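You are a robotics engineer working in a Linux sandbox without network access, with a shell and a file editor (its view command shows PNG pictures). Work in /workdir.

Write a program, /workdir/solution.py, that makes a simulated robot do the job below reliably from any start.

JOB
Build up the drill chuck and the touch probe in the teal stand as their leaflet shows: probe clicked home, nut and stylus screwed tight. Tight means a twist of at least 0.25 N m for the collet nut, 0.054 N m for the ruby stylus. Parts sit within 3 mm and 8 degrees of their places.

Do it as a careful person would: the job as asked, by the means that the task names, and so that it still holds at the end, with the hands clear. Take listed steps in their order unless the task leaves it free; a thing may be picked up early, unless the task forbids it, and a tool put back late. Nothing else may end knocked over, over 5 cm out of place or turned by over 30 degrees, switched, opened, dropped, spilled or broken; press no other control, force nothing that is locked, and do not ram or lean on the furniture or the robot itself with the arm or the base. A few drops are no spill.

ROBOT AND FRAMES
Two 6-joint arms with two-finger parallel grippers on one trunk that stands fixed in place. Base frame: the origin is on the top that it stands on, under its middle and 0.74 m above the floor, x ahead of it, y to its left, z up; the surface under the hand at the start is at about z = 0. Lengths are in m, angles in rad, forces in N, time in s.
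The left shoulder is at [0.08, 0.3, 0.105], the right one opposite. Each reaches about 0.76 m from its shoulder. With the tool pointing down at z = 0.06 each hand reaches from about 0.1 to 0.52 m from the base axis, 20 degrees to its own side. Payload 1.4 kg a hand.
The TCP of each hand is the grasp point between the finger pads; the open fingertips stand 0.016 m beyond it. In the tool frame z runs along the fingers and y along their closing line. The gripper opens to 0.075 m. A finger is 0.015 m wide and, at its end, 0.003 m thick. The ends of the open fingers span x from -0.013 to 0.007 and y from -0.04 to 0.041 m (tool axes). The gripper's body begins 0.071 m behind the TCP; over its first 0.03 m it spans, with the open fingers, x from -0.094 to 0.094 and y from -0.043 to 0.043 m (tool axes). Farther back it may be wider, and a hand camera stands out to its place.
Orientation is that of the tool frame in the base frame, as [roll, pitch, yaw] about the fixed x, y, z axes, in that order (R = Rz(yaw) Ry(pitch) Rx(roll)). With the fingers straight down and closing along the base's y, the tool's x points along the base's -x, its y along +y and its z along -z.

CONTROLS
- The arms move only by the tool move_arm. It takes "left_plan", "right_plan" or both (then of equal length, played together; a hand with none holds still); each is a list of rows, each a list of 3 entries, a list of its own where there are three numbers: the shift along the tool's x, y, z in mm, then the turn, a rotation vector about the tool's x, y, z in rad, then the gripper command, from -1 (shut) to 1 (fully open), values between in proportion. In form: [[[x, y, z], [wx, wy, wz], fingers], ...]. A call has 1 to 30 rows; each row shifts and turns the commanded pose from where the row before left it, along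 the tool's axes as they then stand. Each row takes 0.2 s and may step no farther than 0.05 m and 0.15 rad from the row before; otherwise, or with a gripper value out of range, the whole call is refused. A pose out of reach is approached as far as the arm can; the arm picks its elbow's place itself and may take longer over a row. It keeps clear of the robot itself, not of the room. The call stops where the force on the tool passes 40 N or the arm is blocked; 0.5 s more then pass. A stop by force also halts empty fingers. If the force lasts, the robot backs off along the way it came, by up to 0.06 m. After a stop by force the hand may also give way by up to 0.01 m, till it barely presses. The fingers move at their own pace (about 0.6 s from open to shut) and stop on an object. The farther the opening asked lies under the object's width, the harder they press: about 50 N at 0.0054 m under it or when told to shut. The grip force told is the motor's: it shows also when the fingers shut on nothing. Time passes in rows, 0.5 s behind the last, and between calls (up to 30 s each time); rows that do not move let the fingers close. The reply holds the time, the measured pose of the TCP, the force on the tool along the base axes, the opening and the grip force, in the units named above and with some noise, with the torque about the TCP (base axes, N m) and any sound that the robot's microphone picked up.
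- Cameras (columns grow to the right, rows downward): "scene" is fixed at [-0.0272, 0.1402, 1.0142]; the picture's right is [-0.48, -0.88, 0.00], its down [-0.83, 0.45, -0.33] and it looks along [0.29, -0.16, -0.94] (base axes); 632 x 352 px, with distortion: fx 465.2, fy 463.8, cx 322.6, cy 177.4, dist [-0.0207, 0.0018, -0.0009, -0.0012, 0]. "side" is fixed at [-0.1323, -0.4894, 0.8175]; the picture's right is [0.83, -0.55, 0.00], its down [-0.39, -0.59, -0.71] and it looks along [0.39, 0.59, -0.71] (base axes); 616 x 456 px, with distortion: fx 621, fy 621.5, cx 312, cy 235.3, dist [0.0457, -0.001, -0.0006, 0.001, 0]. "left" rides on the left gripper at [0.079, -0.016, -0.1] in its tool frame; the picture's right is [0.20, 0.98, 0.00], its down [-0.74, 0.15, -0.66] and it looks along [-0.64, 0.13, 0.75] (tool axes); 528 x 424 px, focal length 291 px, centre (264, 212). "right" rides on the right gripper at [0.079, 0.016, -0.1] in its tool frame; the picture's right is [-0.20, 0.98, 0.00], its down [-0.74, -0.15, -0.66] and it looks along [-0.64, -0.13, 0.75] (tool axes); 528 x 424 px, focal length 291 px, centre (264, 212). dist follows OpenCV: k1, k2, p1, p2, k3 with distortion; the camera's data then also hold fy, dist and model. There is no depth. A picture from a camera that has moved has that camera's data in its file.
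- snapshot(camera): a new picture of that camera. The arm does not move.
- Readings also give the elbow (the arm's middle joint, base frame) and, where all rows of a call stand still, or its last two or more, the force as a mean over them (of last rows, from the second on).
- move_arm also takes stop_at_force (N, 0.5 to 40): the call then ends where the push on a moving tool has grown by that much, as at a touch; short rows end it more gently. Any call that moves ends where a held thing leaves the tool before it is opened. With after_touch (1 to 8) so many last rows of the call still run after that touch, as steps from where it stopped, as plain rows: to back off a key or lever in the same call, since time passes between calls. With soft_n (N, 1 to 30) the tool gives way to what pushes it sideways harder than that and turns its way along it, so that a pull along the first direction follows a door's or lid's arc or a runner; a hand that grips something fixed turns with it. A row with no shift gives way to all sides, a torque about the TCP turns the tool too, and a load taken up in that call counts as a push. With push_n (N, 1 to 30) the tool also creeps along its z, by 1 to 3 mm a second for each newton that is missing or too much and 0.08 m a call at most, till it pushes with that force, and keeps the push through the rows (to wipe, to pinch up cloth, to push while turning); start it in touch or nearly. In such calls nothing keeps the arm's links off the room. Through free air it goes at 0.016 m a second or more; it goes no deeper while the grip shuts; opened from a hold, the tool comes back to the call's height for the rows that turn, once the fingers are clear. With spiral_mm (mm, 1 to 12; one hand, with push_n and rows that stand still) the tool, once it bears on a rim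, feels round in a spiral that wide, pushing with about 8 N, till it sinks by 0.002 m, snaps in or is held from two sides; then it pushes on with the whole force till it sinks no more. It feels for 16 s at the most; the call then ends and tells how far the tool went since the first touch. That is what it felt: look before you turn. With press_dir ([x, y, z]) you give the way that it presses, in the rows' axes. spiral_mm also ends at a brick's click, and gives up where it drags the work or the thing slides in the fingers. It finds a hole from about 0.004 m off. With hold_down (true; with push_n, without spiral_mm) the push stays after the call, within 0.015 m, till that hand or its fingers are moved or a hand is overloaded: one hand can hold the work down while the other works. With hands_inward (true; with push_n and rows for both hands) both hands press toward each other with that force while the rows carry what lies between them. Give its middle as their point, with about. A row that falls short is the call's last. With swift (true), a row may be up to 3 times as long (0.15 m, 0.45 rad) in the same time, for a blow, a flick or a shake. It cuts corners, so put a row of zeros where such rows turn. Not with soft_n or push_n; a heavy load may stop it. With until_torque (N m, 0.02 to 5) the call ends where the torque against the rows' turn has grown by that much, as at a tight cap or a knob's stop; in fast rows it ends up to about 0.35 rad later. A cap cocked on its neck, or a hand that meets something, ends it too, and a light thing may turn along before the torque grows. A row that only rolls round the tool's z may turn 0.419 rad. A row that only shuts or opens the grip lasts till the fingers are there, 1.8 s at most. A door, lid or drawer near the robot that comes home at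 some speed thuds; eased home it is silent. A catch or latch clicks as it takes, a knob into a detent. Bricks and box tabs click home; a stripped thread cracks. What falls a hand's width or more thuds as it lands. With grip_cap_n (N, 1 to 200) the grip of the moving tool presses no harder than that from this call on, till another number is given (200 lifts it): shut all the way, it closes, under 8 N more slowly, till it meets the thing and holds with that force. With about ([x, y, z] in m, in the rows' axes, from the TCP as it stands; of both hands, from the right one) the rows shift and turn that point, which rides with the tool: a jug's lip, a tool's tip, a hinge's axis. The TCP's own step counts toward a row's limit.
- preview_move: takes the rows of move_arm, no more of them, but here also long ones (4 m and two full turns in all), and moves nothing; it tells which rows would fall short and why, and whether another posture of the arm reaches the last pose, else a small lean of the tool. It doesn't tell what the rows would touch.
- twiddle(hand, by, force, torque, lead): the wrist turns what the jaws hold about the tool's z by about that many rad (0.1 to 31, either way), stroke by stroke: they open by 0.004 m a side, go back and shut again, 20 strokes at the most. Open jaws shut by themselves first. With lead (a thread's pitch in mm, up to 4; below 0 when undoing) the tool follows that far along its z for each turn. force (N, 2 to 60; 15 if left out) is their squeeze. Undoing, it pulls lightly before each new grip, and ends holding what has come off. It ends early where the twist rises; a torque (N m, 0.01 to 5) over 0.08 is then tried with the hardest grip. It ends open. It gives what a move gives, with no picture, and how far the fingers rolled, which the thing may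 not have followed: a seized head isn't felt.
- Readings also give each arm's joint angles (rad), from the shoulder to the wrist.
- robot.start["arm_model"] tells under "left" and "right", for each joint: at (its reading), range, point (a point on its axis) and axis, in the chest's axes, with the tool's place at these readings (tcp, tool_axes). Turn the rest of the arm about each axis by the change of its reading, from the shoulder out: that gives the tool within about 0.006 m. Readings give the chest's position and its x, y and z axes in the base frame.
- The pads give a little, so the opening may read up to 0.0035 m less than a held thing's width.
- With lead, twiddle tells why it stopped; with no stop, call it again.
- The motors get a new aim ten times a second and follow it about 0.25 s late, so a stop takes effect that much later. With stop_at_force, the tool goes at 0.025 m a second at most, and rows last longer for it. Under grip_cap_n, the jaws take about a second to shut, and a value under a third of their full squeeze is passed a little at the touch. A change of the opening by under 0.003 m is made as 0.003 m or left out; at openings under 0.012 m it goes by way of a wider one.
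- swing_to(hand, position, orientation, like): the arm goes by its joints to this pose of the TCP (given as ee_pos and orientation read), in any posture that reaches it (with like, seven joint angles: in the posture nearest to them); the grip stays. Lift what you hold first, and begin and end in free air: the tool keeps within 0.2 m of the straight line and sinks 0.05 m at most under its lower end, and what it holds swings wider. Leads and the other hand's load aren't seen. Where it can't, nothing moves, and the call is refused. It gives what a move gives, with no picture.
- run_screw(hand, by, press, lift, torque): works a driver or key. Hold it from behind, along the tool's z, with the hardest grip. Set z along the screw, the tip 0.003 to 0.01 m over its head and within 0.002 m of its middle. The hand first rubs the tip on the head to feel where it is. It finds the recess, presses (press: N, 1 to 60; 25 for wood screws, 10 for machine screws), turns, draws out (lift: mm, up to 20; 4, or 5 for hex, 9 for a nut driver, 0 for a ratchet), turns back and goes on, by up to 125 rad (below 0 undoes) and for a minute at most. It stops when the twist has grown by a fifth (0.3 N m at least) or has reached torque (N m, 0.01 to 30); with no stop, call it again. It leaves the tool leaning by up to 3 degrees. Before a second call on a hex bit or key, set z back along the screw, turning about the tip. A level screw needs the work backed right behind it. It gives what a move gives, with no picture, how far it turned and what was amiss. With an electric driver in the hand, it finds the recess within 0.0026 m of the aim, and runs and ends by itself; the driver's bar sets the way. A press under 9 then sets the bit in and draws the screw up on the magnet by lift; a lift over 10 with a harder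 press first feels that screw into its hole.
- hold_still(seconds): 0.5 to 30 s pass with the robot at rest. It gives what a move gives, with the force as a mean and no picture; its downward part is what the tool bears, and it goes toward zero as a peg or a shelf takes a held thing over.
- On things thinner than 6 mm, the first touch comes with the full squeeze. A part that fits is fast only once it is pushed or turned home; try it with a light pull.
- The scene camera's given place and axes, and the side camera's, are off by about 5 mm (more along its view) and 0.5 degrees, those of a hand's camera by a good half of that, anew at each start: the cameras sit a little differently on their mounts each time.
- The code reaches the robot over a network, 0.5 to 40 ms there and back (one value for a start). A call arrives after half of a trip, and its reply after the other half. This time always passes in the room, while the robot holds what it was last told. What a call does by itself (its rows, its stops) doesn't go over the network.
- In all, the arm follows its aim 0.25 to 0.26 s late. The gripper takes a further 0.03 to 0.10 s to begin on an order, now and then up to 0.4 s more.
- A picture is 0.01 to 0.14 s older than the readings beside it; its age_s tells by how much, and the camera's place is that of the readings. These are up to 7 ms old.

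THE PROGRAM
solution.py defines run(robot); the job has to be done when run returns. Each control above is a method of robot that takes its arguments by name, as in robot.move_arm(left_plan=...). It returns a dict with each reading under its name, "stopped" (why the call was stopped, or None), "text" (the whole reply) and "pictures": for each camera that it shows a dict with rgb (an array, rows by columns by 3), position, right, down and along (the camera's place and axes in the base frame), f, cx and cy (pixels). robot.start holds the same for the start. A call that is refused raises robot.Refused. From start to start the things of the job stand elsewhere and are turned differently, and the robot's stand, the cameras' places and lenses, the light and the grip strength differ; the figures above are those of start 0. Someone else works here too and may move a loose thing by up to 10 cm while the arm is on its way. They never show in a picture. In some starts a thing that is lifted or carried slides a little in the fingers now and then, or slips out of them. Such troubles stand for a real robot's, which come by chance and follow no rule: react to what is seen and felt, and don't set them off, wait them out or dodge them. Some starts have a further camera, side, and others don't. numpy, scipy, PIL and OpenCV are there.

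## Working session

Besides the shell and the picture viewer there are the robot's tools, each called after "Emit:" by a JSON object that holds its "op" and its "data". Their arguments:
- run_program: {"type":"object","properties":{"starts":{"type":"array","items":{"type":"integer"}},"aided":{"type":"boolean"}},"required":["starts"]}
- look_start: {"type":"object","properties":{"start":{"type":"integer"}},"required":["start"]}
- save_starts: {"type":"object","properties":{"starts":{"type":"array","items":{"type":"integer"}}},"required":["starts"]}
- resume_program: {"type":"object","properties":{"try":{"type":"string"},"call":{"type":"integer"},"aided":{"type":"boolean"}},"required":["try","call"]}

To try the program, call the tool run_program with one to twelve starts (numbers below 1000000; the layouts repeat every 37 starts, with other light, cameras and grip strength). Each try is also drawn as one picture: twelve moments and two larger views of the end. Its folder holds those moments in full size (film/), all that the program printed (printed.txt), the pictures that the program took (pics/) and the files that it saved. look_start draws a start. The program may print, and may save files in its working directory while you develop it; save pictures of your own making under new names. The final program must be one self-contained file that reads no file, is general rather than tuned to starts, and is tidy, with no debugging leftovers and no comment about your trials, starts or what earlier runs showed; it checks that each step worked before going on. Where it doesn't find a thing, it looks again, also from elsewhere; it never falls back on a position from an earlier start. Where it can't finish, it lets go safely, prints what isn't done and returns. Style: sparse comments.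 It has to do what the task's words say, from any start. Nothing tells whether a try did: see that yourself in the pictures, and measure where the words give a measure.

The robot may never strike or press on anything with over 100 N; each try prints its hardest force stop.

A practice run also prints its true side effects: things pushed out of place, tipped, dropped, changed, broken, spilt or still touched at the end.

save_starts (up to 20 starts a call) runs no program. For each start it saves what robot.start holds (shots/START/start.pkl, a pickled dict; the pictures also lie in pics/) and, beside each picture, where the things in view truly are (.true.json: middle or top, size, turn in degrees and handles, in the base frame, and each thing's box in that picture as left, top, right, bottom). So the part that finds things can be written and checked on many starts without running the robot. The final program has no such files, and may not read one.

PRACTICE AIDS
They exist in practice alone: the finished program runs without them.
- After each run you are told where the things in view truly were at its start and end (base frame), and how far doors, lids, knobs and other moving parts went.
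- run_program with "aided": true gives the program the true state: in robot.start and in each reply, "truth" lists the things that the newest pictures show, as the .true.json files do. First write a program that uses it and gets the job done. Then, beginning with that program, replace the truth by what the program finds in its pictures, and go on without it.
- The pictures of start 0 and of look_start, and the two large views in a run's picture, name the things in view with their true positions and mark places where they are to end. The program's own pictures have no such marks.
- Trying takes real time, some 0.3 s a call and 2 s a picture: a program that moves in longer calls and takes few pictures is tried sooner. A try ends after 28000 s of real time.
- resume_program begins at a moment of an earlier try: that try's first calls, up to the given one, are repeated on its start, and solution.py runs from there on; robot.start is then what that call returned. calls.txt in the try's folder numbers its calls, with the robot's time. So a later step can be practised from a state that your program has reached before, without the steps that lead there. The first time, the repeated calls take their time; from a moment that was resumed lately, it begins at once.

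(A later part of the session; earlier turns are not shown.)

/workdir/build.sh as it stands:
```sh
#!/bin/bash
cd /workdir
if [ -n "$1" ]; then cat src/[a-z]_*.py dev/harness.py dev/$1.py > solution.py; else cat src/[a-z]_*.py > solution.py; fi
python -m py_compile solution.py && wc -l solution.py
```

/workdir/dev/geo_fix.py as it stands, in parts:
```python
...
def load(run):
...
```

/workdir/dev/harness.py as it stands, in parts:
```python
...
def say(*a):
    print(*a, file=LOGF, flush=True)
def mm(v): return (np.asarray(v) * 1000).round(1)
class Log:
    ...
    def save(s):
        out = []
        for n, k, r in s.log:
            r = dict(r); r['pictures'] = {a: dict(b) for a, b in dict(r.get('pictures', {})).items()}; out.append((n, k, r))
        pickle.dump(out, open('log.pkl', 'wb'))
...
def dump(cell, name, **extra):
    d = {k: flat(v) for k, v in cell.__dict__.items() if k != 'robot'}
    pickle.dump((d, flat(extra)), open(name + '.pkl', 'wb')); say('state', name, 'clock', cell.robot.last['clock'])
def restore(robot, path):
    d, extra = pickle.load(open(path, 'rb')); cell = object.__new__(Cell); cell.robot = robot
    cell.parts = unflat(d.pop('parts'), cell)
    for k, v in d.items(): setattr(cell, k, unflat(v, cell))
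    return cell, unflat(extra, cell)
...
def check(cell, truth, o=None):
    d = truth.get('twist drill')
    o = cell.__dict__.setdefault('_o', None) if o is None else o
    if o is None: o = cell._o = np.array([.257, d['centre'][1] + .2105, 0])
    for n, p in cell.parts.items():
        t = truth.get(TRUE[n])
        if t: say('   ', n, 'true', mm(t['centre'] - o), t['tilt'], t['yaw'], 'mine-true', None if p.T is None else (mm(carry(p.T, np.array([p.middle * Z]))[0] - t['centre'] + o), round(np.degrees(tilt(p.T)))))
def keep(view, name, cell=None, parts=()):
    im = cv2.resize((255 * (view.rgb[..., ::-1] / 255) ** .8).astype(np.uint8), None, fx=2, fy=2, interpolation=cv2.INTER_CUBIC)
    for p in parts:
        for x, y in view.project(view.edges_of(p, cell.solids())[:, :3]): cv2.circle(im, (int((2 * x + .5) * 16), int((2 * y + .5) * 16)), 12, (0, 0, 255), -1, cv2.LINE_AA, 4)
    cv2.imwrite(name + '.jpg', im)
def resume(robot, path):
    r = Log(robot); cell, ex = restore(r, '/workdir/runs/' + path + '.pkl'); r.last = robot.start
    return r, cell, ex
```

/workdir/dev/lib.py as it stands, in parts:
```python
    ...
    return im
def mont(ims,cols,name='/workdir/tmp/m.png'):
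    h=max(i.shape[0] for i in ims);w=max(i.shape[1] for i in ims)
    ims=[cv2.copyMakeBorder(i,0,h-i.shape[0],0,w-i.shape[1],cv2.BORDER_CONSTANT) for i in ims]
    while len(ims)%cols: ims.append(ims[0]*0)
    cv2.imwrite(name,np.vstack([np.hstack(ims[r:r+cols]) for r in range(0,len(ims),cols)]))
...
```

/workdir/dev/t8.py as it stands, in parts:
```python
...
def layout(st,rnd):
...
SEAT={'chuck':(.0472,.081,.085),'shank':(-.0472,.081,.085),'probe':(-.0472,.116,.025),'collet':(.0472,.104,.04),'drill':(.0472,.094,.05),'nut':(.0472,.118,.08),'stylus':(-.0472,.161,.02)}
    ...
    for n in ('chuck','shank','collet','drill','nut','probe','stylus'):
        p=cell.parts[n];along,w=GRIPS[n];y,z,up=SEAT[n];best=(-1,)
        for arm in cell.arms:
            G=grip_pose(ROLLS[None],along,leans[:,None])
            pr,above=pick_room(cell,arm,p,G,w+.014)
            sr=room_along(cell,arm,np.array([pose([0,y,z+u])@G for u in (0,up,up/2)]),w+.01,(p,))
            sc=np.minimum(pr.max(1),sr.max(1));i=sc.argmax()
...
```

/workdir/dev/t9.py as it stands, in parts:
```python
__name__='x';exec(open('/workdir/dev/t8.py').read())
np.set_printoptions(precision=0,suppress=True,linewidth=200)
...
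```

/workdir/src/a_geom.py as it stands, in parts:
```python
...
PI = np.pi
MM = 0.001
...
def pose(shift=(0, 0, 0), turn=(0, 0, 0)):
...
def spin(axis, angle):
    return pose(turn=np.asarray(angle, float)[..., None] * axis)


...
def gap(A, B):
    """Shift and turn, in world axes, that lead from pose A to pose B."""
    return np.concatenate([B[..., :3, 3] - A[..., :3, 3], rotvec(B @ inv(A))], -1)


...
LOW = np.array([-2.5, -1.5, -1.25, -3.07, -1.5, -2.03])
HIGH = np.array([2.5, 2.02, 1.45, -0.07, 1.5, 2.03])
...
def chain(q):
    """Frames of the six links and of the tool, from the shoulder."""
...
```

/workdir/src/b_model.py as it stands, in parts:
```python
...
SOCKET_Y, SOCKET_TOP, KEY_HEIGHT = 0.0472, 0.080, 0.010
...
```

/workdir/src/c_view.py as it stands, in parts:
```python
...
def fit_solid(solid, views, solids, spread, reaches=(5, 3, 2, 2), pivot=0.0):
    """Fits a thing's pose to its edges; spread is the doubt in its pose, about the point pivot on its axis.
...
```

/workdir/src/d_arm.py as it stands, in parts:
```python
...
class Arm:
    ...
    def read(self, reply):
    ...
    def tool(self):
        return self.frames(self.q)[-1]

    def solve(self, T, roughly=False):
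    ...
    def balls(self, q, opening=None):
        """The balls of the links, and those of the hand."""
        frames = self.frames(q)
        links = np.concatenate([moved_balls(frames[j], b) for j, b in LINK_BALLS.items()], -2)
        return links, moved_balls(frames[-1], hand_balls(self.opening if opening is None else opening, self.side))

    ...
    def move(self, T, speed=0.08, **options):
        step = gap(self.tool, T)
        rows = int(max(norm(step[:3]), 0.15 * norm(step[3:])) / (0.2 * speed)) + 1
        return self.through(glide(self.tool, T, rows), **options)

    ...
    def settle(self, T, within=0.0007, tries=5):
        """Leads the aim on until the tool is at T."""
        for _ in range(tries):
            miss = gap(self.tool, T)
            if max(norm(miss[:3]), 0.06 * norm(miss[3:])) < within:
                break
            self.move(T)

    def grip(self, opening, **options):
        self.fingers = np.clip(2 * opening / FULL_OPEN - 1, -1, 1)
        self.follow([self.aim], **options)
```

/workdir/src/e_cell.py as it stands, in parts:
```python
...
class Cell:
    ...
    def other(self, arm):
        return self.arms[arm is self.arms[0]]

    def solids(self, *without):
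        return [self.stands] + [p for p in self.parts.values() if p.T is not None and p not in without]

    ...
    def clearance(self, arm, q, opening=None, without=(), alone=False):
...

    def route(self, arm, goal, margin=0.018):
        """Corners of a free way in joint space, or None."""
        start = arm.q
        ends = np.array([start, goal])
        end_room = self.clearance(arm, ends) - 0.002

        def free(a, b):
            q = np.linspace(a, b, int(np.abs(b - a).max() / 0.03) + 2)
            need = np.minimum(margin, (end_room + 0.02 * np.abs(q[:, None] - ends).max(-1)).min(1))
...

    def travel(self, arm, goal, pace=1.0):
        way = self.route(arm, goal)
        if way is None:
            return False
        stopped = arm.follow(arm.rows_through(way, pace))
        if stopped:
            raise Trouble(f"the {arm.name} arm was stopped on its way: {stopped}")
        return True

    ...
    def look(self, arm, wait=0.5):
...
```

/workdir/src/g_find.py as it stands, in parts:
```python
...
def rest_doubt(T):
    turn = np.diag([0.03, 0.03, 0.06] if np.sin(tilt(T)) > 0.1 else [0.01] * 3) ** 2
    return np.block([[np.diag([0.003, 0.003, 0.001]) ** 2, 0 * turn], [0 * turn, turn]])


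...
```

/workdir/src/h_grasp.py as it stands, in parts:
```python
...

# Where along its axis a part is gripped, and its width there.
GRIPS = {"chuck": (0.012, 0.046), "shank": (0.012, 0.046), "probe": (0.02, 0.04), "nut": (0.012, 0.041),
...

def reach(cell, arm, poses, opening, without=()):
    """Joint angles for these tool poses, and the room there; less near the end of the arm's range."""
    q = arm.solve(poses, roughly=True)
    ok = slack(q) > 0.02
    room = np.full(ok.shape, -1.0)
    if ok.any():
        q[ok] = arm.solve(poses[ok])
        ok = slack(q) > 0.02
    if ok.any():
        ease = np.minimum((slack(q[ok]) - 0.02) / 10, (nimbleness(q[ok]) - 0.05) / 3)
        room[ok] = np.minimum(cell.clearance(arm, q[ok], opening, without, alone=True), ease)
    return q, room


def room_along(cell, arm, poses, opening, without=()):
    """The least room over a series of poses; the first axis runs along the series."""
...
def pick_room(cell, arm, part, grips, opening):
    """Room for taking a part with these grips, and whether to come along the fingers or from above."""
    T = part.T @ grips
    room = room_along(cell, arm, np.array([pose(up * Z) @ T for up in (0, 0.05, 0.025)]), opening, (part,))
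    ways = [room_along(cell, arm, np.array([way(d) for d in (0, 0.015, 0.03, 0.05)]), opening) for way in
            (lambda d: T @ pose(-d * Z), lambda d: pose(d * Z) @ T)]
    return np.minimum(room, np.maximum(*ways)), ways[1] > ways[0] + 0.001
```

```bash
cd /workdir; python - <<'E'
s=open('src/h_grasp.py').read()
old=s[s.index('# Where along'):s.index('def reach')]
new='''# Where a part is gripped: the spot on its axis, how far beyond the TCP that lies on the pads, and the part's width there.
GRIPS = {"chuck": [(10, 4, 46), (37, 5, 31.5)], "shank": [(10, 4, 46)], "probe": [(19, 5, 40)], "nut": [(11, 9, 41)],
         "collet": [(28, 10, 24.4)], "drill": [(68, 4, 12)], "stylus": [(8, 12, 14)]}
ROLLS = np.radians(np.arange(-180, 180, 10))


def grip_pose(roll, lean, along, depth):
    """The tool in a part's frame: closing across the axis, and leaning so far from pointing down along it."""
    return spin(Z, roll) @ pose(along * Z) @ spin(Y, PI - lean) @ pose([0.003, 0, -depth])


'''
s=s.replace(old,new)
open('src/h_grasp.py','w').write(s)
s=open('dev/t8.py').read()
s=s.replace('''p=cell.parts[n];along,w=GRIPS[n];y,z,up=SEAT[n];best=(-1,)
        for arm in cell.arms:
            G=grip_pose(ROLLS[None],along,leans[:,None])''','''p=cell.parts[n];y,z,up=SEAT[n];best=(-1,)
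        for arm,(along,depth,w) in [(a,np.array(g)*MM) for a in cell.arms for g in GRIPS[n]]:
            G=grip_pose(ROLLS[None],leans[:,None],along,depth)''').replace("w+.014","w+.012").replace("(0,up,up/2)","(.006*(n=='collet'),up,up/2)")
open('dev/t8.py','w').write(s)
E
python dev/t8.py
```

```text
 0 ch   NONE     | sh   1.0 l -52 | co   2.2 l  14 | dr   6.0 l -35 | nu   5.0 l -35 | pr   NONE     | st   4.6 l -25 |  5
 1 ch   1.1 l -65 | sh   4.5 r -52 | co   2.7 r -35 | dr   6.0 l -35 | nu   5.0 l -35 | pr   NONE     | st   4.6 l -25 |  5
 2 ch   NONE     | sh   1.0 l  72 | co   2.7 r -35 | dr   6.0 l -35 | nu   5.0 l -35 | pr   NONE     | st   4.6 l -25 |  5
 3 ch   5.8 r  90 | sh   NONE     | co   2.7 l -35 | dr   6.0 l -35 | nu   5.0 l -35 | pr   NONE     | st   4.6 l -25 |  5
 4 ch   NONE     | sh   NONE     | co   2.2 l  14 | dr   6.0 l -35 | nu   5.0 l -35 | pr   6.0 l -58 | st   4.6 l -25 |  5
 5 ch   NONE     | sh   4.1 l  52 | co   2.7 l -35 | dr   6.0 l  35 | nu   3.2 l -35 | pr   NONE     | st   4.6 l -25 |  5
 6 ch   NONE     | sh   0.6 r -52 | co   2.5 l -25 | dr   6.0 l  35 | nu   2.1 l -35 | pr   NONE     | st   4.6 l -25 |  5
 7 ch   5.8 l  80 | sh   0.6 l  80 | co   2.5 l -25 | dr   6.0 r -35 | nu   5.0 l -35 | pr   4.1 l  90 | st   4.6 l -25 |  5
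 8 ch   4.8 l  72 | sh   4.5 r -35 | co   2.5 r -25 | dr   6.0 r  35 | nu   5.0 r -35 | pr   2.7 r -72 | st   4.6 r -25 |  4
 9 ch   2.0 l -65 | sh   NONE     | co   2.7 r -35 | dr   6.0 r  35 | nu   5.0 r -35 | pr   NONE     | st   4.6 r -25 |  4
10 ch   NONE     | sh   1.0 l -45 | co   2.2 l  14 | dr   6.0 l -35 | nu   5.0 l -35 | pr   5.7 l -72 | st   4.6 l -25 |  4
11 ch   5.8 l  80 | sh   1.9 r  80 | co   2.7 r -35 | dr   6.0 l -35 | nu   5.0 l -35 | pr   NONE     | st   4.6 l -25 |  5
12 ch   4.7 r -58 | sh   NONE     | co   2.5 l -25 | dr   6.0 l -35 | nu   4.1 l -35 | pr   6.0 r -58 | st   4.6 l -25 |  5
13 ch   NONE     | sh   NONE     | co   NONE     | dr   6.0 l  35 | nu   1.9 l  25 | pr   3.2 r -58 | st   4.5 l -35 |  4
14 ch   NONE     | sh   NONE     | co   2.5 l -25 | dr   6.0 l -35 | nu   5.0 l -35 | pr   NONE     | st   3.9 l -35 |  3
15 ch   5.8 r  90 | sh   NONE     | co   2.7 r -35 | dr   6.0 l -35 | nu   5.0 l -35 | pr   6.0 l  80 | st   4.6 l -25 |  5
16 ch   NONE     | sh   1.4 l  58 | co   2.7 l -35 | dr   6.0 l -35 | nu   2.6 l -35 | pr   NONE     | st   3.9 l -35 |  4
17 ch   6.0 r -45 | sh   2.0 r  72 | co   2.7 r -35 | dr   6.0 l -35 | nu   5.0 l -35 | pr   6.0 r  65 | st   4.6 l -25 |  5
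18 ch   NONE     | sh   0.7 l -58 | co   2.7 l -35 | dr   6.0 l  35 | nu   1.9 l  25 | pr   5.1 l -65 | st   4.5 l -35 |  4
19 ch   NONE     | sh   2.4 r  80 | co   2.7 l -35 | dr   6.0 r -35 | nu   5.0 l -35 | pr   6.0 r -58 | st   4.6 l -25 |  5
20 ch   NONE     | sh   NONE     | co   2.7 r -35 | dr   6.0 l -35 | nu   5.0 l -35 | pr   NONE     | st   4.6 l -25 |  5
21 ch   NONE     | sh   3.6 r -58 | co   2.7 r -35 | dr   6.0 l -35 | nu   5.0 l -35 | pr   3.8 r  90 | st   4.6 l -25 |  5
22 ch   4.4 l  80 | sh   0.1 l -58 | co   2.7 l -35 | dr   6.0 l -35 | nu   5.0 l -35 | pr   6.0 l  65 | st   4.6 l -25 |  5
23 ch   NONE     | sh   NONE     | co   2.5 l -25 | dr   6.0 l -35 | nu   5.0 l -35 | pr   6.0 l -65 | st   4.6 l -25 |  5
24 ch   2.0 l -72 | sh   NONE     | co   2.2 l  14 | dr   6.0 r -35 | nu   5.0 l -35 | pr   5.2 r  90 | st   4.6 l -25 |  4
25 ch   5.8 l  80 | sh   1.0 l -45 | co   1.0 l  52 | dr   6.0 l -35 | nu   3.9 r -35 | pr   6.0 r  90 | st   4.6 l -25 |  4
26 ch   2.0 l -72 | sh   4.1 l  52 | co   2.7 r -35 | dr   6.0 r  35 | nu   5.0 r -35 | pr   6.0 r  90 | st   4.6 r -25 |  4
27 ch   NONE     | sh   NONE     | co   2.7 l -35 | dr   6.0 r -35 | nu   5.0 r -35 | pr   NONE     | st   4.6 l -25 |  4
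28 ch   NONE     | sh   1.0 l -52 | co   2.2 l  14 | dr   6.0 r  35 | nu   5.0 r -35 | pr   NONE     | st   4.6 r -25 |  5
29 ch   NONE     | sh   4.5 r -52 | co   2.5 l -25 | dr   6.0 l -35 | nu   5.0 l -35 | pr   NONE     | st   4.6 l -25 |  5
30 ch   6.0 r -45 | sh   NONE     | co   2.7 l -35 | dr   6.0 l -35 | nu   5.0 l -35 | pr   1.2 r -72 | st   4.6 l -25 |  5
31 ch   5.8 l  80 | sh   NONE     | co   2.7 r -35 | dr   6.0 r  35 | nu   4.2 r -35 | pr   6.0 l -58 | st   4.6 r -25 |  4
32 ch   5.8 l  80 | sh   NONE     | co   2.7 r -35 | dr   6.0 l -35 | nu   5.0 l -35 | pr   6.0 l  90 | st   4.6 l -25 |  5
33 ch   6.0 l -45 | sh   NONE     | co   2.5 l -25 | dr   6.0 r  35 | nu   5.0 r -35 | pr   NONE     | st   4.6 r -25 |  4
34 ch   NONE     | sh   NONE     | co   2.5 l -25 | dr   6.0 l  35 | nu   3.2 l -35 | pr   6.0 l  80 | st   4.6 l -25 |  5
35 ch   0.8 l  80 | sh   1.0 l -45 | co   2.7 r -35 | dr   6.0 l -35 | nu   5.0 l -35 | pr   NONE     | st   4.6 l -25 |  4
36 ch   NONE     | sh   0.6 r -52 | co   2.7 r -35 | dr   6.0 l -35 | nu   5.0 l -35 | pr   NONE     | st   4.6 l -25 |  4
```

```bash
cd /workdir; cat > dev/t9.py <<'E'
__name__='x';exec(open('/workdir/dev/t8.py').read())
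leans=np.radians([0,15,30,45,55,65,75,90,105,115,125,135,150,165,180]);leans=np.r_[leans,-leans[1:-1]]
GRIPS['chuck'].append((-20,4,28));GRIPS['shank'].append((-20,4,28))
for st in range(37):
    cell=layout(st,0);s='%2d '%st
    for n in ('chuck','shank','probe','collet'):
        p=cell.parts[n];s+=n[:2]
        for g in GRIPS[n]:
            along,depth,w=np.array(g)*MM;best=(-1,'-',0)
            for arm in cell.arms:
                pr,above=pick_room(cell,arm,p,grip_pose(ROLLS[None],leans[:,None],along,depth),w+.012)
                i=pr.max(1).argmax();best=max(best,(pr.max(),arm.name[0],np.degrees(leans[i])))
            s+=' %5.1f %s%4d,'%(max(best[0]*1000,-99),best[1],best[2])
        s+=' | ';p.T=pose([0,*SEAT[n][:2]])
    print(s)
E
python dev/t9.py
```

```text
 0 ch   6.0 l -90,  -3.5 l -90,   5.9 l -90, | sh   6.0 l -65,  -4.2 l -55, | pr   0.0 l  90, | co   6.0 l   0, | 
 1 ch   6.0 l-105,   1.4 l -75,   5.9 l -90, | sh   6.0 r  75,  -0.2 r -55, | pr  -0.0 l -90, | co   6.0 l   0, | 
 2 ch  -3.7 l 105,  -5.4 l 105,   2.1 l 105, | sh   6.0 r 115,   5.9 l -90, | pr   2.5 r 105, | co   6.0 r   0, | 
 3 ch  -0.3 l-105,   5.8 r  90,   5.5 l -90, | sh   5.8 r -90,   5.5 r -75, | pr  -0.1 r -75, | co   6.0 l   0, | 
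 4 ch   6.0 l 115,   3.8 l 105,   5.9 l -90, | sh   5.8 l 115,   2.1 l 105, | pr   6.0 l -65, | co   6.0 l   0, | 
 5 ch   6.0 l-105,   2.0 r -65,   5.9 l -90, | sh   6.0 l  65,   3.1 l -65, | pr   6.0 l 105, | co   6.0 l   0, | 
 6 ch  -0.6 l -90,  -1.8 l 115,   5.5 l -75, | sh   6.0 l-105,   5.9 l-105, | pr   6.0 l 125, | co   6.0 r   0, | 
 7 ch   6.0 r -75,   5.8 l  90,   5.5 r -75, | sh   6.0 l -75,   2.1 l 105, | pr   4.1 l  90, | co   6.0 r   0, | 
 8 ch  -1.6 r -55,   5.1 l  75,   3.7 l 135, | sh   6.0 l  75,   5.5 r -75, | pr   6.0 l 125, | co   6.0 r  14, | 
 9 ch   6.0 r 115,   3.8 r 105,   5.9 r-105, | sh  -0.4 l -75,   5.8 r 125, | pr  -4.4 l 115, | co   6.0 r   0, | 
10 ch  -6.5 l  75,   0.0 l  75,  -0.8 l  90, | sh   6.0 l -65,   3.3 l -65, | pr   6.0 l -75, | co   6.0 l   0, | 
11 ch   6.0 r 115,   5.8 l  90,   5.9 l -90, | sh   5.9 r  90,   4.0 l -75, | pr  -9.2 l 125, | co   6.0 r   0, | 
12 ch   6.0 l 115,   5.8 l  90,   5.5 r -75, | sh   5.8 r -90,   5.5 r -75, | pr   6.0 r  65, | co   6.0 r   0, | 
13 ch   4.1 l -75,   2.0 l -65,   1.8 l -65, | sh   6.0 l -90,   5.9 l -90, | pr   6.0 r -65, | co  -3.0 l -29, | 
14 ch   4.1 l -75,  -0.2 l -75,   5.5 l -75, | sh   2.0 l-135,   6.0 l 150, | pr   0.7 l  90, | co   6.0 l   0, | 
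15 ch   6.0 l -65,   5.8 r  90,   4.1 r 115, | sh   6.0 l  90,   2.5 l 115, | pr   6.0 l 105, | co   6.0 r   0, | 
16 ch  -0.3 l -75, -14.9 l -90,  -5.4 l -65, | sh   6.0 l 115,   5.9 l 125, | pr   6.0 l 105, | co   6.0 l   0, | 
17 ch   6.1 r -29,   6.1 r -29,   5.0 r -75, | sh   6.0 l  90,  -0.1 l 105, | pr   6.0 r  65, | co   6.0 l   0, | 
18 ch  -2.1 l  75,   4.4 l  90,  -0.8 l  90, | sh   6.0 l -65,   3.3 l -65, | pr   6.0 l-115, | co   6.0 l   0, | 
19 ch   6.0 r 115,   0.9 r -75,   5.9 l-105, | sh   6.0 l  90,  -0.3 l  90, | pr   6.0 r -55, | co   6.0 l   0, | 
20 ch  -8.5 l-115,  -4.1 l -90,   1.6 l-105, | sh  -2.6 l  90,  -4.6 l  75, | pr   4.7 r-105, | co   6.0 r   0, | 
21 ch  -3.1 r-105,  -8.0 r-125,   5.9 l -90, | sh   5.9 l  90,   5.1 r -90, | pr   6.0 r-115, | co   6.0 r   0, | 
22 ch  -0.3 l  75,   4.4 l  90,   2.1 l 105, | sh   1.3 l -75,   4.0 l -75, | pr   6.0 l  65, | co   6.0 r   0, | 
23 ch   4.2 l-105,  -5.1 l-115,   5.9 l-105, | sh   4.5 l 105,  -0.3 l  90, | pr   6.0 l -65, | co   6.0 l   0, | 
24 ch   6.0 r 115,   2.1 r 115,   5.9 l-105, | sh  -1.6 r -75,   0.9 r -55, | pr  -1.2 r  90, | co   6.0 l   0, | 
25 ch   3.2 l  65,   5.8 l  90,  -2.9 l  65, | sh   4.1 l -75,   3.3 l -65, | pr   6.0 r 115, | co   1.4 l  55, | 
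26 ch   4.1 l -75,   1.4 l -75,   5.9 l-105, | sh   6.0 l  75,   2.5 l 115, | pr   6.0 r  90, | co   6.0 r   0, | 
27 ch   6.0 l 115,   3.8 r 105,   3.3 r -65, | sh   4.5 l 105,   1.1 l 105, | pr  -0.6 r  65, | co   6.0 l   0, | 
28 ch  -2.5 r 105,  -9.1 r 125,   2.1 r 105, | sh   6.0 l 115,   5.3 l -75, | pr  -4.7 r  55, | co   6.0 l   0, | 
29 ch   5.2 r -90,   1.8 r 115,   2.1 r 105, | sh   6.0 l  75,   5.3 l -75, | pr  -7.8 r 115, | co   6.0 l   0, | 
30 ch   6.0 l 115,   6.0 r -45,   5.9 r -90, | sh -15.2 l-105,   5.9 l-105, | pr   6.0 l -90, | co   6.0 l   0, | 
31 ch  -5.9 l  65,   5.8 l  90,   1.4 l 105, | sh   1.1 l-105,   5.5 r -75, | pr   6.0 l -65, | co   6.0 l   0, | 
32 ch   6.0 l  75,   5.8 l  90,   5.9 r -90, | sh   1.1 l-105,   5.9 l -90, | pr   6.0 l 115, | co   6.0 r   0, | 
33 ch   6.0 l  75,   6.0 l -45,   5.5 l -75, | sh  -5.6 l -90,  -4.3 l -90, | pr   6.0 l 125, | co   6.0 l   0, | 
34 ch  -4.0 l  90,   0.6 l 105,  -0.5 l-105, | sh   6.0 r-105,   5.9 l -90, | pr   6.0 l 115, | co   6.0 l   0, | 
35 ch  -2.4 r 115,   0.8 r 115,  -2.3 l  75, | sh   5.9 r  90,  -0.3 l  90, | pr   4.3 r-105, | co   6.0 r   0, | 
36 ch  -6.5 l 125, -24.0 l-125,   5.9 l 125, | sh   0.6 r -55,  -2.3 l  75, | pr  -0.0 l  90, | co   6.0 r   0, | 
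```

```bash
cd /workdir; cat > dev/x3.py <<'E'
def refit(cell, part, views, spread):
    return fit_solid(part, views, cell.solids(part) + cell.furniture, spread, (8, 5, 3, 2, 2), part.middle)
def st(arm,n,T=None):
    say(n,'tcp',mm(arm.tool[:3,3]),'' if T is None else ('miss',mm(gap(arm.tool,T))),'lead',mm(arm.aim-arm.q),mm(gap(chain(arm.q)[-1],chain(arm.aim)[-1])[:3]),'F',arm.force.round(1),arm.torque.round(2),'open',mm(arm.opening))
def run(robot):
    r,cell,ex=resume(robot,'012_start7/base')
    try:
        arm=cell.arms[0];p=cell.parts['chuck'];along,depth,w=np.array(GRIPS['chuck'][1])*MM;lean=np.radians(65)
        G=grip_pose(ROLLS,lean,along,depth);room,above=pick_room(cell,arm,p,G,w+.012);i=room.argmax();say(room[i],above[i],ROLLS[i]);g=G[i]
        T=p.T@g;pre=pose(.05*Z)@T if above[i] else T@pose(-.05*Z)
        arm.grip(w+.012);cell.travel(arm,arm.solve(pre));st(arm,'pre',pre)
        v=cell.look(arm);T0=p.T;say(v.placed,refit(cell,p,[v],rest_doubt(p.T))[:2],mm(gap(T0,p.T)));keep(v,'a',cell,[p]);check(cell,r.truth)
        T=p.T@g;arm.move(T@pose(-.012*Z));arm.settle(T@pose(-.012*Z));st(arm,'near',T@pose(-.012*Z));arm.move(T,.04);st(arm,'at',T);arm.settle(T);st(arm,'at',T)
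        arm.grip(0);st(arm,'shut',T);say(r.last['text'])
        arm.load,arm.load_pose=p,inv(g)
        T1=pose(.06*Z)@arm.tool;arm.move(T1,.05);st(arm,'up',T1)
        v=cell.look(arm);st(arm,'looked',T1);T0=p.T;say(v.placed,refit(cell,p,[v],np.diag([.004]*3+[.08]*3)**2)[:2],mm(gap(T0,p.T)));keep(v,'b',cell,[p]);check(cell,r.truth)
        arm.load_pose=inv(arm.tool)@p.T;say(inv(g),arm.load_pose)
        seat=pose([0,SOCKET_Y,.081]);P=seat@spin(Z,ROLLS)
        room=room_along(cell,arm,np.array([pose(u*Z)@P@inv(arm.load_pose) for u in(.01,.05,.09)]),w+.01,(p,));say(mm(room))
        P=P[np.convolve(np.tile(room.clip(-.01),3),np.ones(5),'same')[36:72].argmax()]
        T=pose(.09*Z)@P@inv(arm.load_pose);say(cell.travel(arm,arm.solve(T),.7));st(arm,'over',T);arm.settle(T);st(arm,'over',T)
        v=cell.look(arm);T0=p.T;say(v.placed,refit(cell,p,[v],np.diag([.004]*3+[.08]*3)**2)[:2],mm(gap(T0,p.T)));keep(v,'c',cell,[p]);check(cell,r.truth)
        arm.load_pose=inv(arm.tool)@p.T;say(arm.load_pose)
        dump(cell,'over',P=P);print(len(r.log)-1)
    finally:
        r.save()
E
./build.sh x3
```

```text
1235 solution.py
```

Emit:
{"op": "resume_program", "data": {"try": "012_start7", "call": 53, "aided": true}}

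```text
start 7: the program crashed; ended at 102 s after 3 calls; force stops 0; side effects: none; picture: runs/015_start7/film.png
truly, at the start (base frame, m): collet chuck middle [0.123, 0.165, 0.022], turned -162.0 degrees; gold collet middle [0.175, -0.013, 0.016], turned -99.0 degrees; twist drill middle [0.199, -0.19, 0.052], turned -90.0 degrees; probe shank middle [0.352, -0.011, 0.02], turned 27.0 degrees; collet nut middle [0.251, -0.143, 0.032], turned -82.0 degrees; touch probe middle [0.346, 0.11, 0.02], turned -102.0 degrees; ruby stylus middle [0.261, -0.19, 0.047], turned -90.0 degrees; brass wedge middle [0.303, -0.269, 0.016], turned -87.0 degrees; aluminium billet middle [0.301, -0.35, 0.018], turned -2.0 degrees; sliding jaw middle [0.21, -0.288, 0.011], turned -92.0 degrees; fixed jaw middle [0.21, -0.352, 0.011], turned -92.0 degrees; leaflet middle [0.514, -0.53, 0.133], turned -90.0 degrees; leaflet middle [0.525, 0.006, 0.133], turned -92.0 degrees; aluminium billet middle [0.301, -0.71, 0.018], turned 2.0 degrees
truly, at the end (base frame, m): collet chuck middle [0.123, 0.165, 0.022], turned -162.0 degrees; gold collet middle [0.175, -0.013, 0.016], turned -99.0 degrees; twist drill middle [0.199, -0.19, 0.052], turned -90.0 degrees; probe shank middle [0.352, -0.011, 0.02], turned 27.0 degrees; collet nut middle [0.251, -0.143, 0.032], turned -82.0 degrees; touch probe middle [0.346, 0.11, 0.02], turned -102.0 degrees; ruby stylus middle [0.261, -0.19, 0.047], turned -90.0 degrees; fixed jaw middle [0.21, -0.352, 0.011], turned -92.0 degrees; aluminium billet middle [0.301, -0.35, 0.018], turned -2.0 degrees; sliding jaw middle [0.21, -0.288, 0.011], turned -92.0 degrees; brass wedge middle [0.303, -0.269, 0.016], turned -87.0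 degrees; leaflet middle [0.514, -0.53, 0.133], turned -90.0 degrees; fixed jaw middle [0.21, -0.708, 0.011], turned 92.0 degrees; aluminium billet middle [0.301, -0.71, 0.018], turned 2.0 degrees; sliding jaw middle [0.21, -0.772, 0.011], turned 92.0 degrees
Traceback (most recent call last):
  File "solution.py", line 1221, in run
    T=p.T@g;arm.move(T@pose(-.012*Z));arm.settle(T@pose(-.012*Z));st(arm,'near',T@pose(-.012*Z));arm.move(T,.04);st(arm,'at',T);arm.settle(T);st(arm,'at',T)
            ~~~~~~~~^^^^^^^^^^^^^^^^^
  File "solution.py", line 679, in move
    return self.through(glide(self.tool, T, rows), **options)
           ~~~~~~~~~~~~^^^^^^^^^^^^^^^^^^^^^^^^^^^^^^^^^^^^^^
  File "solution.py", line 673, in through
    raise Trouble(f"the {self.name} arm can't reach that far")
<run_path>.Trouble: the left arm can't reach that far
```

```bash
cd /workdir; D=$(ls -d runs/* | tail -1); echo $D; cat $D/dev.txt; ls $D
```

```text
runs/015_start7
0.004070975044128032 False 0.17453292519943295
pre tcp [-44.6 404.8 283. ] ('miss', array([ -154.9,  -273.9,  -210.5, -1473. ,  -658.3,  2395.8])) lead [-3.2 -2.  -2.5  2.5 -0.9  4.6] [ 0.  -1.3  0.8] F [ 1.2 -1.2 -1.3] [0.04 0.   0.01] open 44.1
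False (0.0, 0) [ 0.  0.  0. -0. -0. -0.]
    shank true [ 95.  -31.5  20. ] 84 27.0 mine-true (array([ 0.4,  0.5, -0.5]), 84)
    probe true [89.  89.5 20. ] 90 -102.0 mine-true (array([ 0.5,  0.7, -0.2]), 90)
    chuck true [-134.   144.5   22. ] 90 -162.0 mine-true (array([-0.5,  1.2, -0.6]), 90)
    nut true [  -6.  -163.5   32. ] 0 -82.0 mine-true (array([-0.4, -0.3, -0.3]), 1)
    collet true [-82.  -33.5  16. ] 0 -99.0 mine-true (array([-0.6, -0.3, -0.1]), 0)
    drill true [ -58.  -210.5   52. ] 0 -90.0 mine-true (array([-0.1, -0.4,  0. ]), 0)
    stylus true [   4.  -210.5   47. ] 0 -90.0 mine-true (array([ 0.2, -0.1,  0.4]), 0)
a.jpg
calls.txt
dev.txt
film
film.png
log.pkl
pics
printed.txt
solution.py
```

```bash
cd /workdir; cat > dev/t10.py <<'E'
exec(open('/workdir/dev/lib.py').read())
cell,ex=restore(None,'/workdir/runs/012_start7/base.pkl')
arm=cell.arms[0];p=cell.parts['chuck'];along,depth,w=np.array(GRIPS['chuck'][1])*MM;lean=np.radians(65)
G=grip_pose(ROLLS,lean,along,depth);room,above=pick_room(cell,arm,p,G,w+.012);i=room.argmax();g=G[i];print(mm(room))
T=p.T@g;pre=T@pose(-.05*Z);arm.opening=.044;q=arm.solve(pre);print(q,arm.q,cell.clearance(arm,np.array([q,arm.q])),cell.other(arm).q)
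t=time.time();print(cell.route(arm,q),time.time()-t)
print(mm(cell.clearance(arm,np.linspace(arm.q,q,30))))
links,hand=arm.balls(q);print(mm(hand[:,:3].min(0)),mm(hand[:,:3].max(0)),mm(links[:6]))
E
python dev/t10.py
```

```text
[-1000.  -1000.  -1000.  -1000.  -1000.  -1000.  -1000.  -1000.  -1000.  -1000.  -1000.  -1000.  -1000.  -1000.    -64.2   -60.6   -50.1   -31.7    -7.5     4.1    -0.7   -24.1   -46.1 -1000.
 -1000.  -1000.  -1000.  -1000.  -1000.  -1000.  -1000.  -1000.  -1000.  -1000.  -1000.  -1000. ]
[-2.1913 -0.1331  0.6979 -0.3652  0.31   -0.554 ] [ 0.7021 -0.5974  0.102  -0.3057  0.0011 -0.0122] [0.0207 0.0438] [-0.6925 -0.5984  0.0971 -0.2988 -0.0035 -0.0098]
None 1.2979216575622559
[ 43.8  56.3  42.7  53.3  50.9  48.6  38.8  44.4  42.5  40.7  39.1  37.5  36.1  34.8  33.7  32.6  31.3  29.9  28.6  27.4  26.3  25.4  24.5  -1.1 -24.7 -40.1 -34.5 -13.8   9.1  20.7]
[-311.5   67.4   55.2] [-180.5  173.1  204.1] [[-198.3  283.6   34.7   55. ]
 [-203.7  275.2  104.7   58. ]
 [-205.8  271.9  154.4   42. ]
 [-203.1  276.2  196.8   44. ]
 [-200.3  280.6  239.3   46. ]
 [-197.5  284.9  281.8   48. ]]
```

```bash
cd /workdir; python - <<'E'
s=open('src/e_cell.py').read()
old=s[s.index('    def route(self'):s.index('    def travel(')]
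new='''    def route(self, arm, goal, margin=0.016):
        """Corners of a free way in joint space, or None. Trees of ways grow from both ends until they meet."""
        ends = np.array([arm.q, goal])
        end_room = self.clearance(arm, ends) - 0.002

        def advance(a, b):
            way = np.linspace(a, b, int(np.abs(b - a).max() / 0.025) + 2)
            for i in range(0, len(way), 16):
                q = way[i:i + 16]
                need = np.minimum(margin, (end_room + 0.025 * np.abs(q[:, None] - ends).max(-1)).min(1))
                blocked = self.clearance(arm, q) < need
                if blocked.any():
                    return way[max(i + blocked.argmax() - 2, 0)]
            return b

        def grow(tree, towards):
            branch = min(tree, key=lambda branch: norm((branch[-1] - towards) * [2, 2, 1.5, 1, 0.7, 0.7]))
            tree.append(branch + [advance(branch[-1], towards)])
            return tree[-1]

        def shorten(way):
            while len(way) > 1:
                way = way[next(i for i in range(len(way) - 1, 0, -1) if i == 1 or advance(way[0], way[i]) is way[i]):]
                yield way[0]

        if advance(arm.q, goal) is goal:
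            return [goal]
        trees = [[arm.q]], [[goal]]
        for turn in range(240):
            mine, theirs = trees[turn % 2], trees[1 - turn % 2]
            near = mine[self.random.integers(len(mine))][-1] if turn % 4 < 2 else ends[0] + self.random.random() * (goal - ends[0])
            vias = np.clip(near + (0.25 + turn / 300) * self.random.normal(size=(8, 6)), LOW + 0.05, HIGH - 0.05)
            branch = grow(mine, vias[np.minimum(self.clearance(arm, vias), 0.04).argmax()])
            other = grow(theirs, branch[-1])
            if other[-1] is branch[-1]:
                return list(shorten((branch + other[-2::-1])[::1 - 2 * (turn % 2)]))
        return None

'''
s=s.replace(old,new)
open('src/e_cell.py','w').write(s)
E
cat >> dev/t10.py <<'E'
for k in range(6):
    t=time.time();w=cell.route(arm,q);print(None if w is None else np.abs(np.diff([arm.q]+w,axis=0)).max(1),time.time()-t)
E
python dev/t10.py | tail -12
```

```text
[-311.5   67.4   55.2] [-180.5  173.1  204.1] [[-198.3  283.6   34.7   55. ]
 [-203.7  275.2  104.7   58. ]
 [-205.8  271.9  154.4   42. ]
 [-203.1  276.2  196.8   44. ]
 [-200.3  280.6  239.3   46. ]
 [-197.5  284.9  281.8   48. ]]
[3.1521 0.9115] 0.6331377029418945
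[2.9457 0.6796] 0.38995838165283203
[2.3024 0.4964 0.6069] 0.9323129653930664
[2.4358 0.4882 0.1867] 0.3441331386566162
[3.1521 0.4705] 0.6426520347595215
[3.0915 0.5604] 0.5932607650756836
```

```bash
cd /workdir; ./build.sh x3
```

```text
1238 solution.py
```

Emit:
{"op": "resume_program", "data": {"try": "012_start7", "call": 53, "aided": true}}

```text
start 7: the program crashed; ended at 134 s after 20 calls; force stops 0; side effects: tp chuck is still touched; picture: runs/016_start7/film.png
truly, at the start (base frame, m): collet chuck middle [0.123, 0.165, 0.022], turned -162.0 degrees; gold collet middle [0.175, -0.013, 0.016], turned -99.0 degrees; twist drill middle [0.199, -0.19, 0.052], turned -90.0 degrees; probe shank middle [0.352, -0.011, 0.02], turned 27.0 degrees; collet nut middle [0.251, -0.143, 0.032], turned -82.0 degrees; touch probe middle [0.346, 0.11, 0.02], turned -102.0 degrees; ruby stylus middle [0.261, -0.19, 0.047], turned -90.0 degrees; brass wedge middle [0.303, -0.269, 0.016], turned -87.0 degrees; aluminium billet middle [0.301, -0.35, 0.018], turned -2.0 degrees; sliding jaw middle [0.21, -0.288, 0.011], turned -92.0 degrees; fixed jaw middle [0.21, -0.352, 0.011], turned -92.0 degrees; leaflet middle [0.514, -0.53, 0.133], turned -90.0 degrees; leaflet middle [0.525, 0.006, 0.133], turned -92.0 degrees; aluminium billet middle [0.301, -0.71, 0.018], turned 2.0 degrees
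truly, at the end (base frame, m): collet chuck middle [0.492, 0.053, 0.319], turned -110.0 degrees; gold collet middle [0.175, -0.013, 0.016], turned -99.0 degrees; twist drill middle [0.199, -0.19, 0.052], turned -90.0 degrees; probe shank middle [0.352, -0.011, 0.02], turned 27.0 degrees; collet nut middle [0.251, -0.143, 0.032], turned -82.0 degrees; touch probe middle [0.346, 0.11, 0.02], turned -102.0 degrees; ruby stylus middle [0.261, -0.19, 0.047], turned -90.0 degrees; leaflet middle [0.525, 0.006, 0.133], turned -92.0 degrees; fixed jaw middle [0.21, -0.352, 0.011], turned -92.0 degrees; aluminium billet middle [0.301, -0.35, 0.018], turned -2.0 degrees; sliding jaw middle [0.21, -0.288, 0.011], turned -92.0 degrees; brass wedge middle [0.303, -0.269, 0.016], turned -87.0 degrees; leaflet middle [0.514, -0.53, 0.133], turned -90.0 degrees; fixed jaw middle [0.21, -0.708, 0.011], turned 92.0 degrees; aluminium billet middle [0.301, -0.71, 0.018], turned 2.0 degrees; sliding jaw middle [0.21, -0.772, 0.011], turned 92.0 degrees
Traceback (most recent call last):
  File "solution.py", line 1233, in run
    T=pose(.09*Z)@P@inv(arm.load_pose);say(cell.travel(arm,arm.solve(T),.7));st(arm,'over',T);arm.settle(T);st(arm,'over',T)
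                                                                                              ~~~~~~~~~~^^^
  File "solution.py", line 690, in settle
    self.move(T)
    ~~~~~~~~~^^^
  File "solution.py", line 679, in move
    return self.through(glide(self.tool, T, rows), **options)
           ~~~~~~~~~~~~^^^^^^^^^^^^^^^^^^^^^^^^^^^^^^^^^^^^^^
  File "solution.py", line 673, in through
    raise Trouble(f"the {self.name} arm can't reach that far")
<run_path>.Trouble: the left arm can't reach that far
```

```bash
cd /workdir; D=$(ls -d runs/* | tail -1); echo $D; grep -v "^    [^c]\|collet true" $D/dev.txt; cat > dev/m.py <<'E'
import sys,glob,cv2,numpy as np
D=sorted(glob.glob('/workdir/runs/*'))[-1]
a=sys.argv[1:]
if a and a[0][0].isdigit() and '_start' in a[0]: D='/workdir/runs/'+a.pop(0)
fs=[f for n in a for f in sorted(glob.glob(D+'/'+n+('' if '.' in n else '.jpg')))]
ims=[cv2.imread(f) for f in fs];n=len(ims);cols=1 if n==1 else 2 if n<=4 else 3 if n<=9 else 4
w=min(1056,1600//cols);ims=[cv2.resize(i,(w,int(i.shape[0]*w/i.shape[1])),interpolation=cv2.INTER_AREA) for i in ims];h=max(i.shape[0] for i in ims)
for i,f in zip(ims,fs): cv2.putText(i,f.split('/')[-1][:-4],(4,14),0,.5,(0,255,255),1)
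ims=[cv2.copyMakeBorder(i,0,h-i.shape[0],0,0,0) for i in ims]
while len(ims)%cols: ims.append(ims[0]*0)
cv2.imwrite('/workdir/tmp/m.png',np.vstack([np.hstack(ims[r:r+cols]) for r in range(0,len(ims),cols)]))
E
python dev/m.py a b c
```

```text
runs/016_start7
0.004070975044128032 False 0.17453292519943295
pre tcp [-201.3  129.4   74.2] ('miss', array([ 1.7,  1.5, -1.7, 15.8, -3.1, -3.4])) lead [ 7.7  4.6  6.8 -0.3 -4.2 -9.8] [ 2.1  1.5 -1.9] F [-2.3 -1.4  0.9] [-0.08  0.    0.03] open 44.1
False (np.float64(0.8159203980099502), 201) [ 0.8  0.4  1.   2.3 -6.8  0.9]
    chuck true [-134.   144.5   22. ] 90 -162.0 mine-true (array([0.3, 1.5, 0.4]), 90)
near tcp [-182.5  131.9   38.8] ('miss', array([0. , 0.2, 0.2, 4.4, 0.7, 1.2])) lead [-1.2 -7.4  6.4  0.4  2.8  0.6] [1.  1.2 0.2] F [-3.  -1.3 -0.7] [ 0.   -0.02  0.06] open 44.1
at tcp [-179.2  131.7   30.2] ('miss', array([ 2. ,  0.6, -2. , 11.6, -6.9,  4.6])) lead [ 4.5  6.6  8.9 -4.   3.6 -2.7] [ 2.6  1.8 -2.1] F [-3.1 -1.7  1.2] [ 0.15 -0.02  0.09] open 43.8
at tcp [-176.4  131.4   28.4] ('miss', array([-0.8,  0.9, -0.2,  3.8,  3.4,  3.8])) lead [10.   4.3 11.7  9.1  1.8 -7.5] [ 5.1  4.9 -1.3] F [-0.5 -1.  -0.6] [-0.08  0.01  0.03] open 44.1
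shut tcp [-175.   132.6   27.8] ('miss', array([-2.1, -0.3,  0.3, -3.1,  4.7,  3.4])) lead [ 5.5  3.8  7.6  8.8  3.1 -2.5] [ 3.7  3.7 -0.6] F [-1.2 -1.   1. ] [0.02 0.   0.03] open 30.6
clock: 121.9
left_ee_pos: [0.06, 0.1419, 0.0271]
left_orientation: [2.976, -0.348, 0.389]
left_contact_force: [-1.2, -1.0, 1.0]
left_mean force: [-1.58, -1.26, 0.65]
left_wrist_torque: [0.02, 0.0, 0.03]
left_opening: 0.0306
left_grasp_force: 51.9
left_joint angles: [2.105, -0.101, 0.0, 2.447, 0.976, 1.911, -0.646]
left_elbow: [0.0631, 0.3061, 0.3679]
right_ee_pos: [0.2128, -0.4275, 0.2942]
right_orientation: [3.14, 0.798, 2.44]
right_contact_force: [0.8, 0.0, 0.3]
right_mean force: [0.0, -0.02, 0.23]
right_wrist_torque: [0.02, -0.03, -0.05]
right_opening: 0.075
right_grasp_force: 0.2
right_joint angles: [-0.693, -0.599, 0.0, 1.667, 1.274, 1.576, 0.007]
right_elbow: [-0.0391, -0.218, 0.3231]
left joints allow a turn about the tool's z of: [0.873, -0.349]
chest position: [-0.0, -0.0, 0.1051]
chest axes: [[1.0, 0.0, 0.0], [0.0, 1.0, 0.0], [0.0, 0.0, 1.0]]
up tcp [-180.7  134.4   76.1] ('miss', array([  5.2,  -1.7,  11. ,  -1.3, -33.6, -10.5])) lead [  9.5  -1.5 -18.   53.4  35.6 -10.3] [ 9.1  1.9 10. ] F [ 0.4 -0.8 -6.5] [-0.21  0.14 -0.05] open 30.3
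looked tcp [-180.3  134.7   75.7] ('miss', array([  4.8,  -2. ,  11.4,  -2.3, -31.9, -12. ])) lead [  9.9  -3.1 -18.   53.2  34.4 -10.9] [ 9.   1.9 10.1] F [ 0.4 -0.8 -5.4] [-0.09  0.1  -0.05] open 30.3
True (np.float64(0.7383720930232558), 172) [ -2.5  -1.9  -4.4 -39.5 113.2 -13.3]
    chuck true [-139.   145.5   63. ] 81 -149.0 mine-true (array([-0.7,  1.4,  0.2]), 82)
[[-0.4162 -0.0734 -0.9063  0.0305]
 [-0.1736  0.9848 -0.     -0.    ]
 [ 0.8925  0.1574 -0.4226  0.0206]
 [ 0.      0.      0.      1.    ]] [[-0.5206 -0.0914 -0.8489  0.0261]
 [-0.1735  0.9848  0.0004  0.0005]
 [ 0.836   0.1475 -0.5286  0.0236]
 [ 0.      0.      0.      1.    ]]
[-1000. -1000. -1000. -1000.   -38.   -38.   -38.   -38.   -38.   -38.   -38.   -38.   -38.   -38.   -38.   -38.   -38.   -38.   -38.   -38. -1000. -1000. -1000. -1000. -1000. -1000. -1000. -1000.
 -1000. -1000. -1000. -1000. -1000. -1000. -1000. -1000.]
True
over tcp [196.   38.5 340.7] ('miss', array([-189.9,   10.2, -135.1,  344.9, 1059.2, -663.7])) lead [-127.   287.   232.1  974.5 -161.5 -667. ] [-192.6    7.4 -150.7] F [ -7.3   2.4 -16.1] [-0.34 -0.58  0.04] open 30.0
```

View /workdir/tmp/m.png

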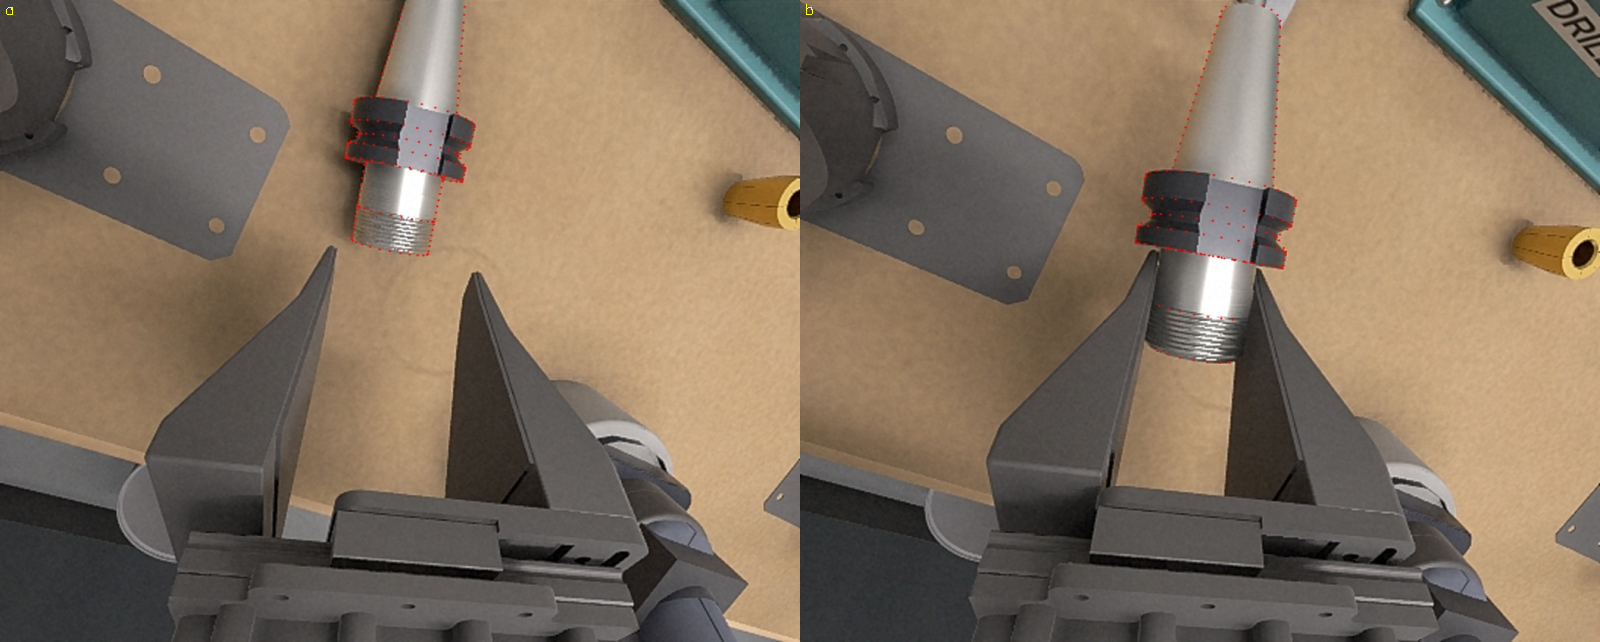

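```bash
cd /workdir; cat > dev/lg.py <<'E'
import sys,glob,pickle
D=sorted(glob.glob('/workdir/runs/*'))[-1]
a=sys.argv[1:]
if a and '_start' in a[0]: D='/workdir/runs/'+a.pop(0)
L=pickle.load(open(D+'/log.pkl','rb'))
import re
for i,(n,k,r) in enumerate(L):
    if a and not int(a[0])<=i<=int(a[1]): continue
    t=[l for l in r.get('text','').split('\n') if l and not re.match(r'(left_|right_|chest|clock|(left|right) joints allow)',l)]
    if t and n!='snapshot' or a: print(i,n,r.get('clock'),{x:(len(y) if 'plan' in x else y) for x,y in k.items()},r.get('stopped'),' '.join(t)[:500])
E
python dev/lg.py 14 22; cat runs/016_start7/calls.txt | tail -5 | cut -c1-200
```

```text
14 move_arm 120.5 {'left_plan': 1} None 
15 move_arm 121.9 {'left_plan': 1} None 
16 move_arm 123.6 {'left_plan': 6} None 
17 hold_still 124.7 {'seconds': 0.5} None 
18 snapshot None {'camera': 'left'} None taken
19 move_arm 132.1 {'left_plan': 30} None 
20 move_arm 134.3 {'left_plan': 27} None left hand out of reach, approached as far as the arm can: row 6 (row 6: joint 4, 6 at its end (1 is at the shoulder); short by 0.02 m and 0.087 rad)
69 123.6 s move_arm
70 124.7 s hold_still
71 124.7 s snapshot
72 132.1 s move_arm
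73 134.3 s move_arm
```

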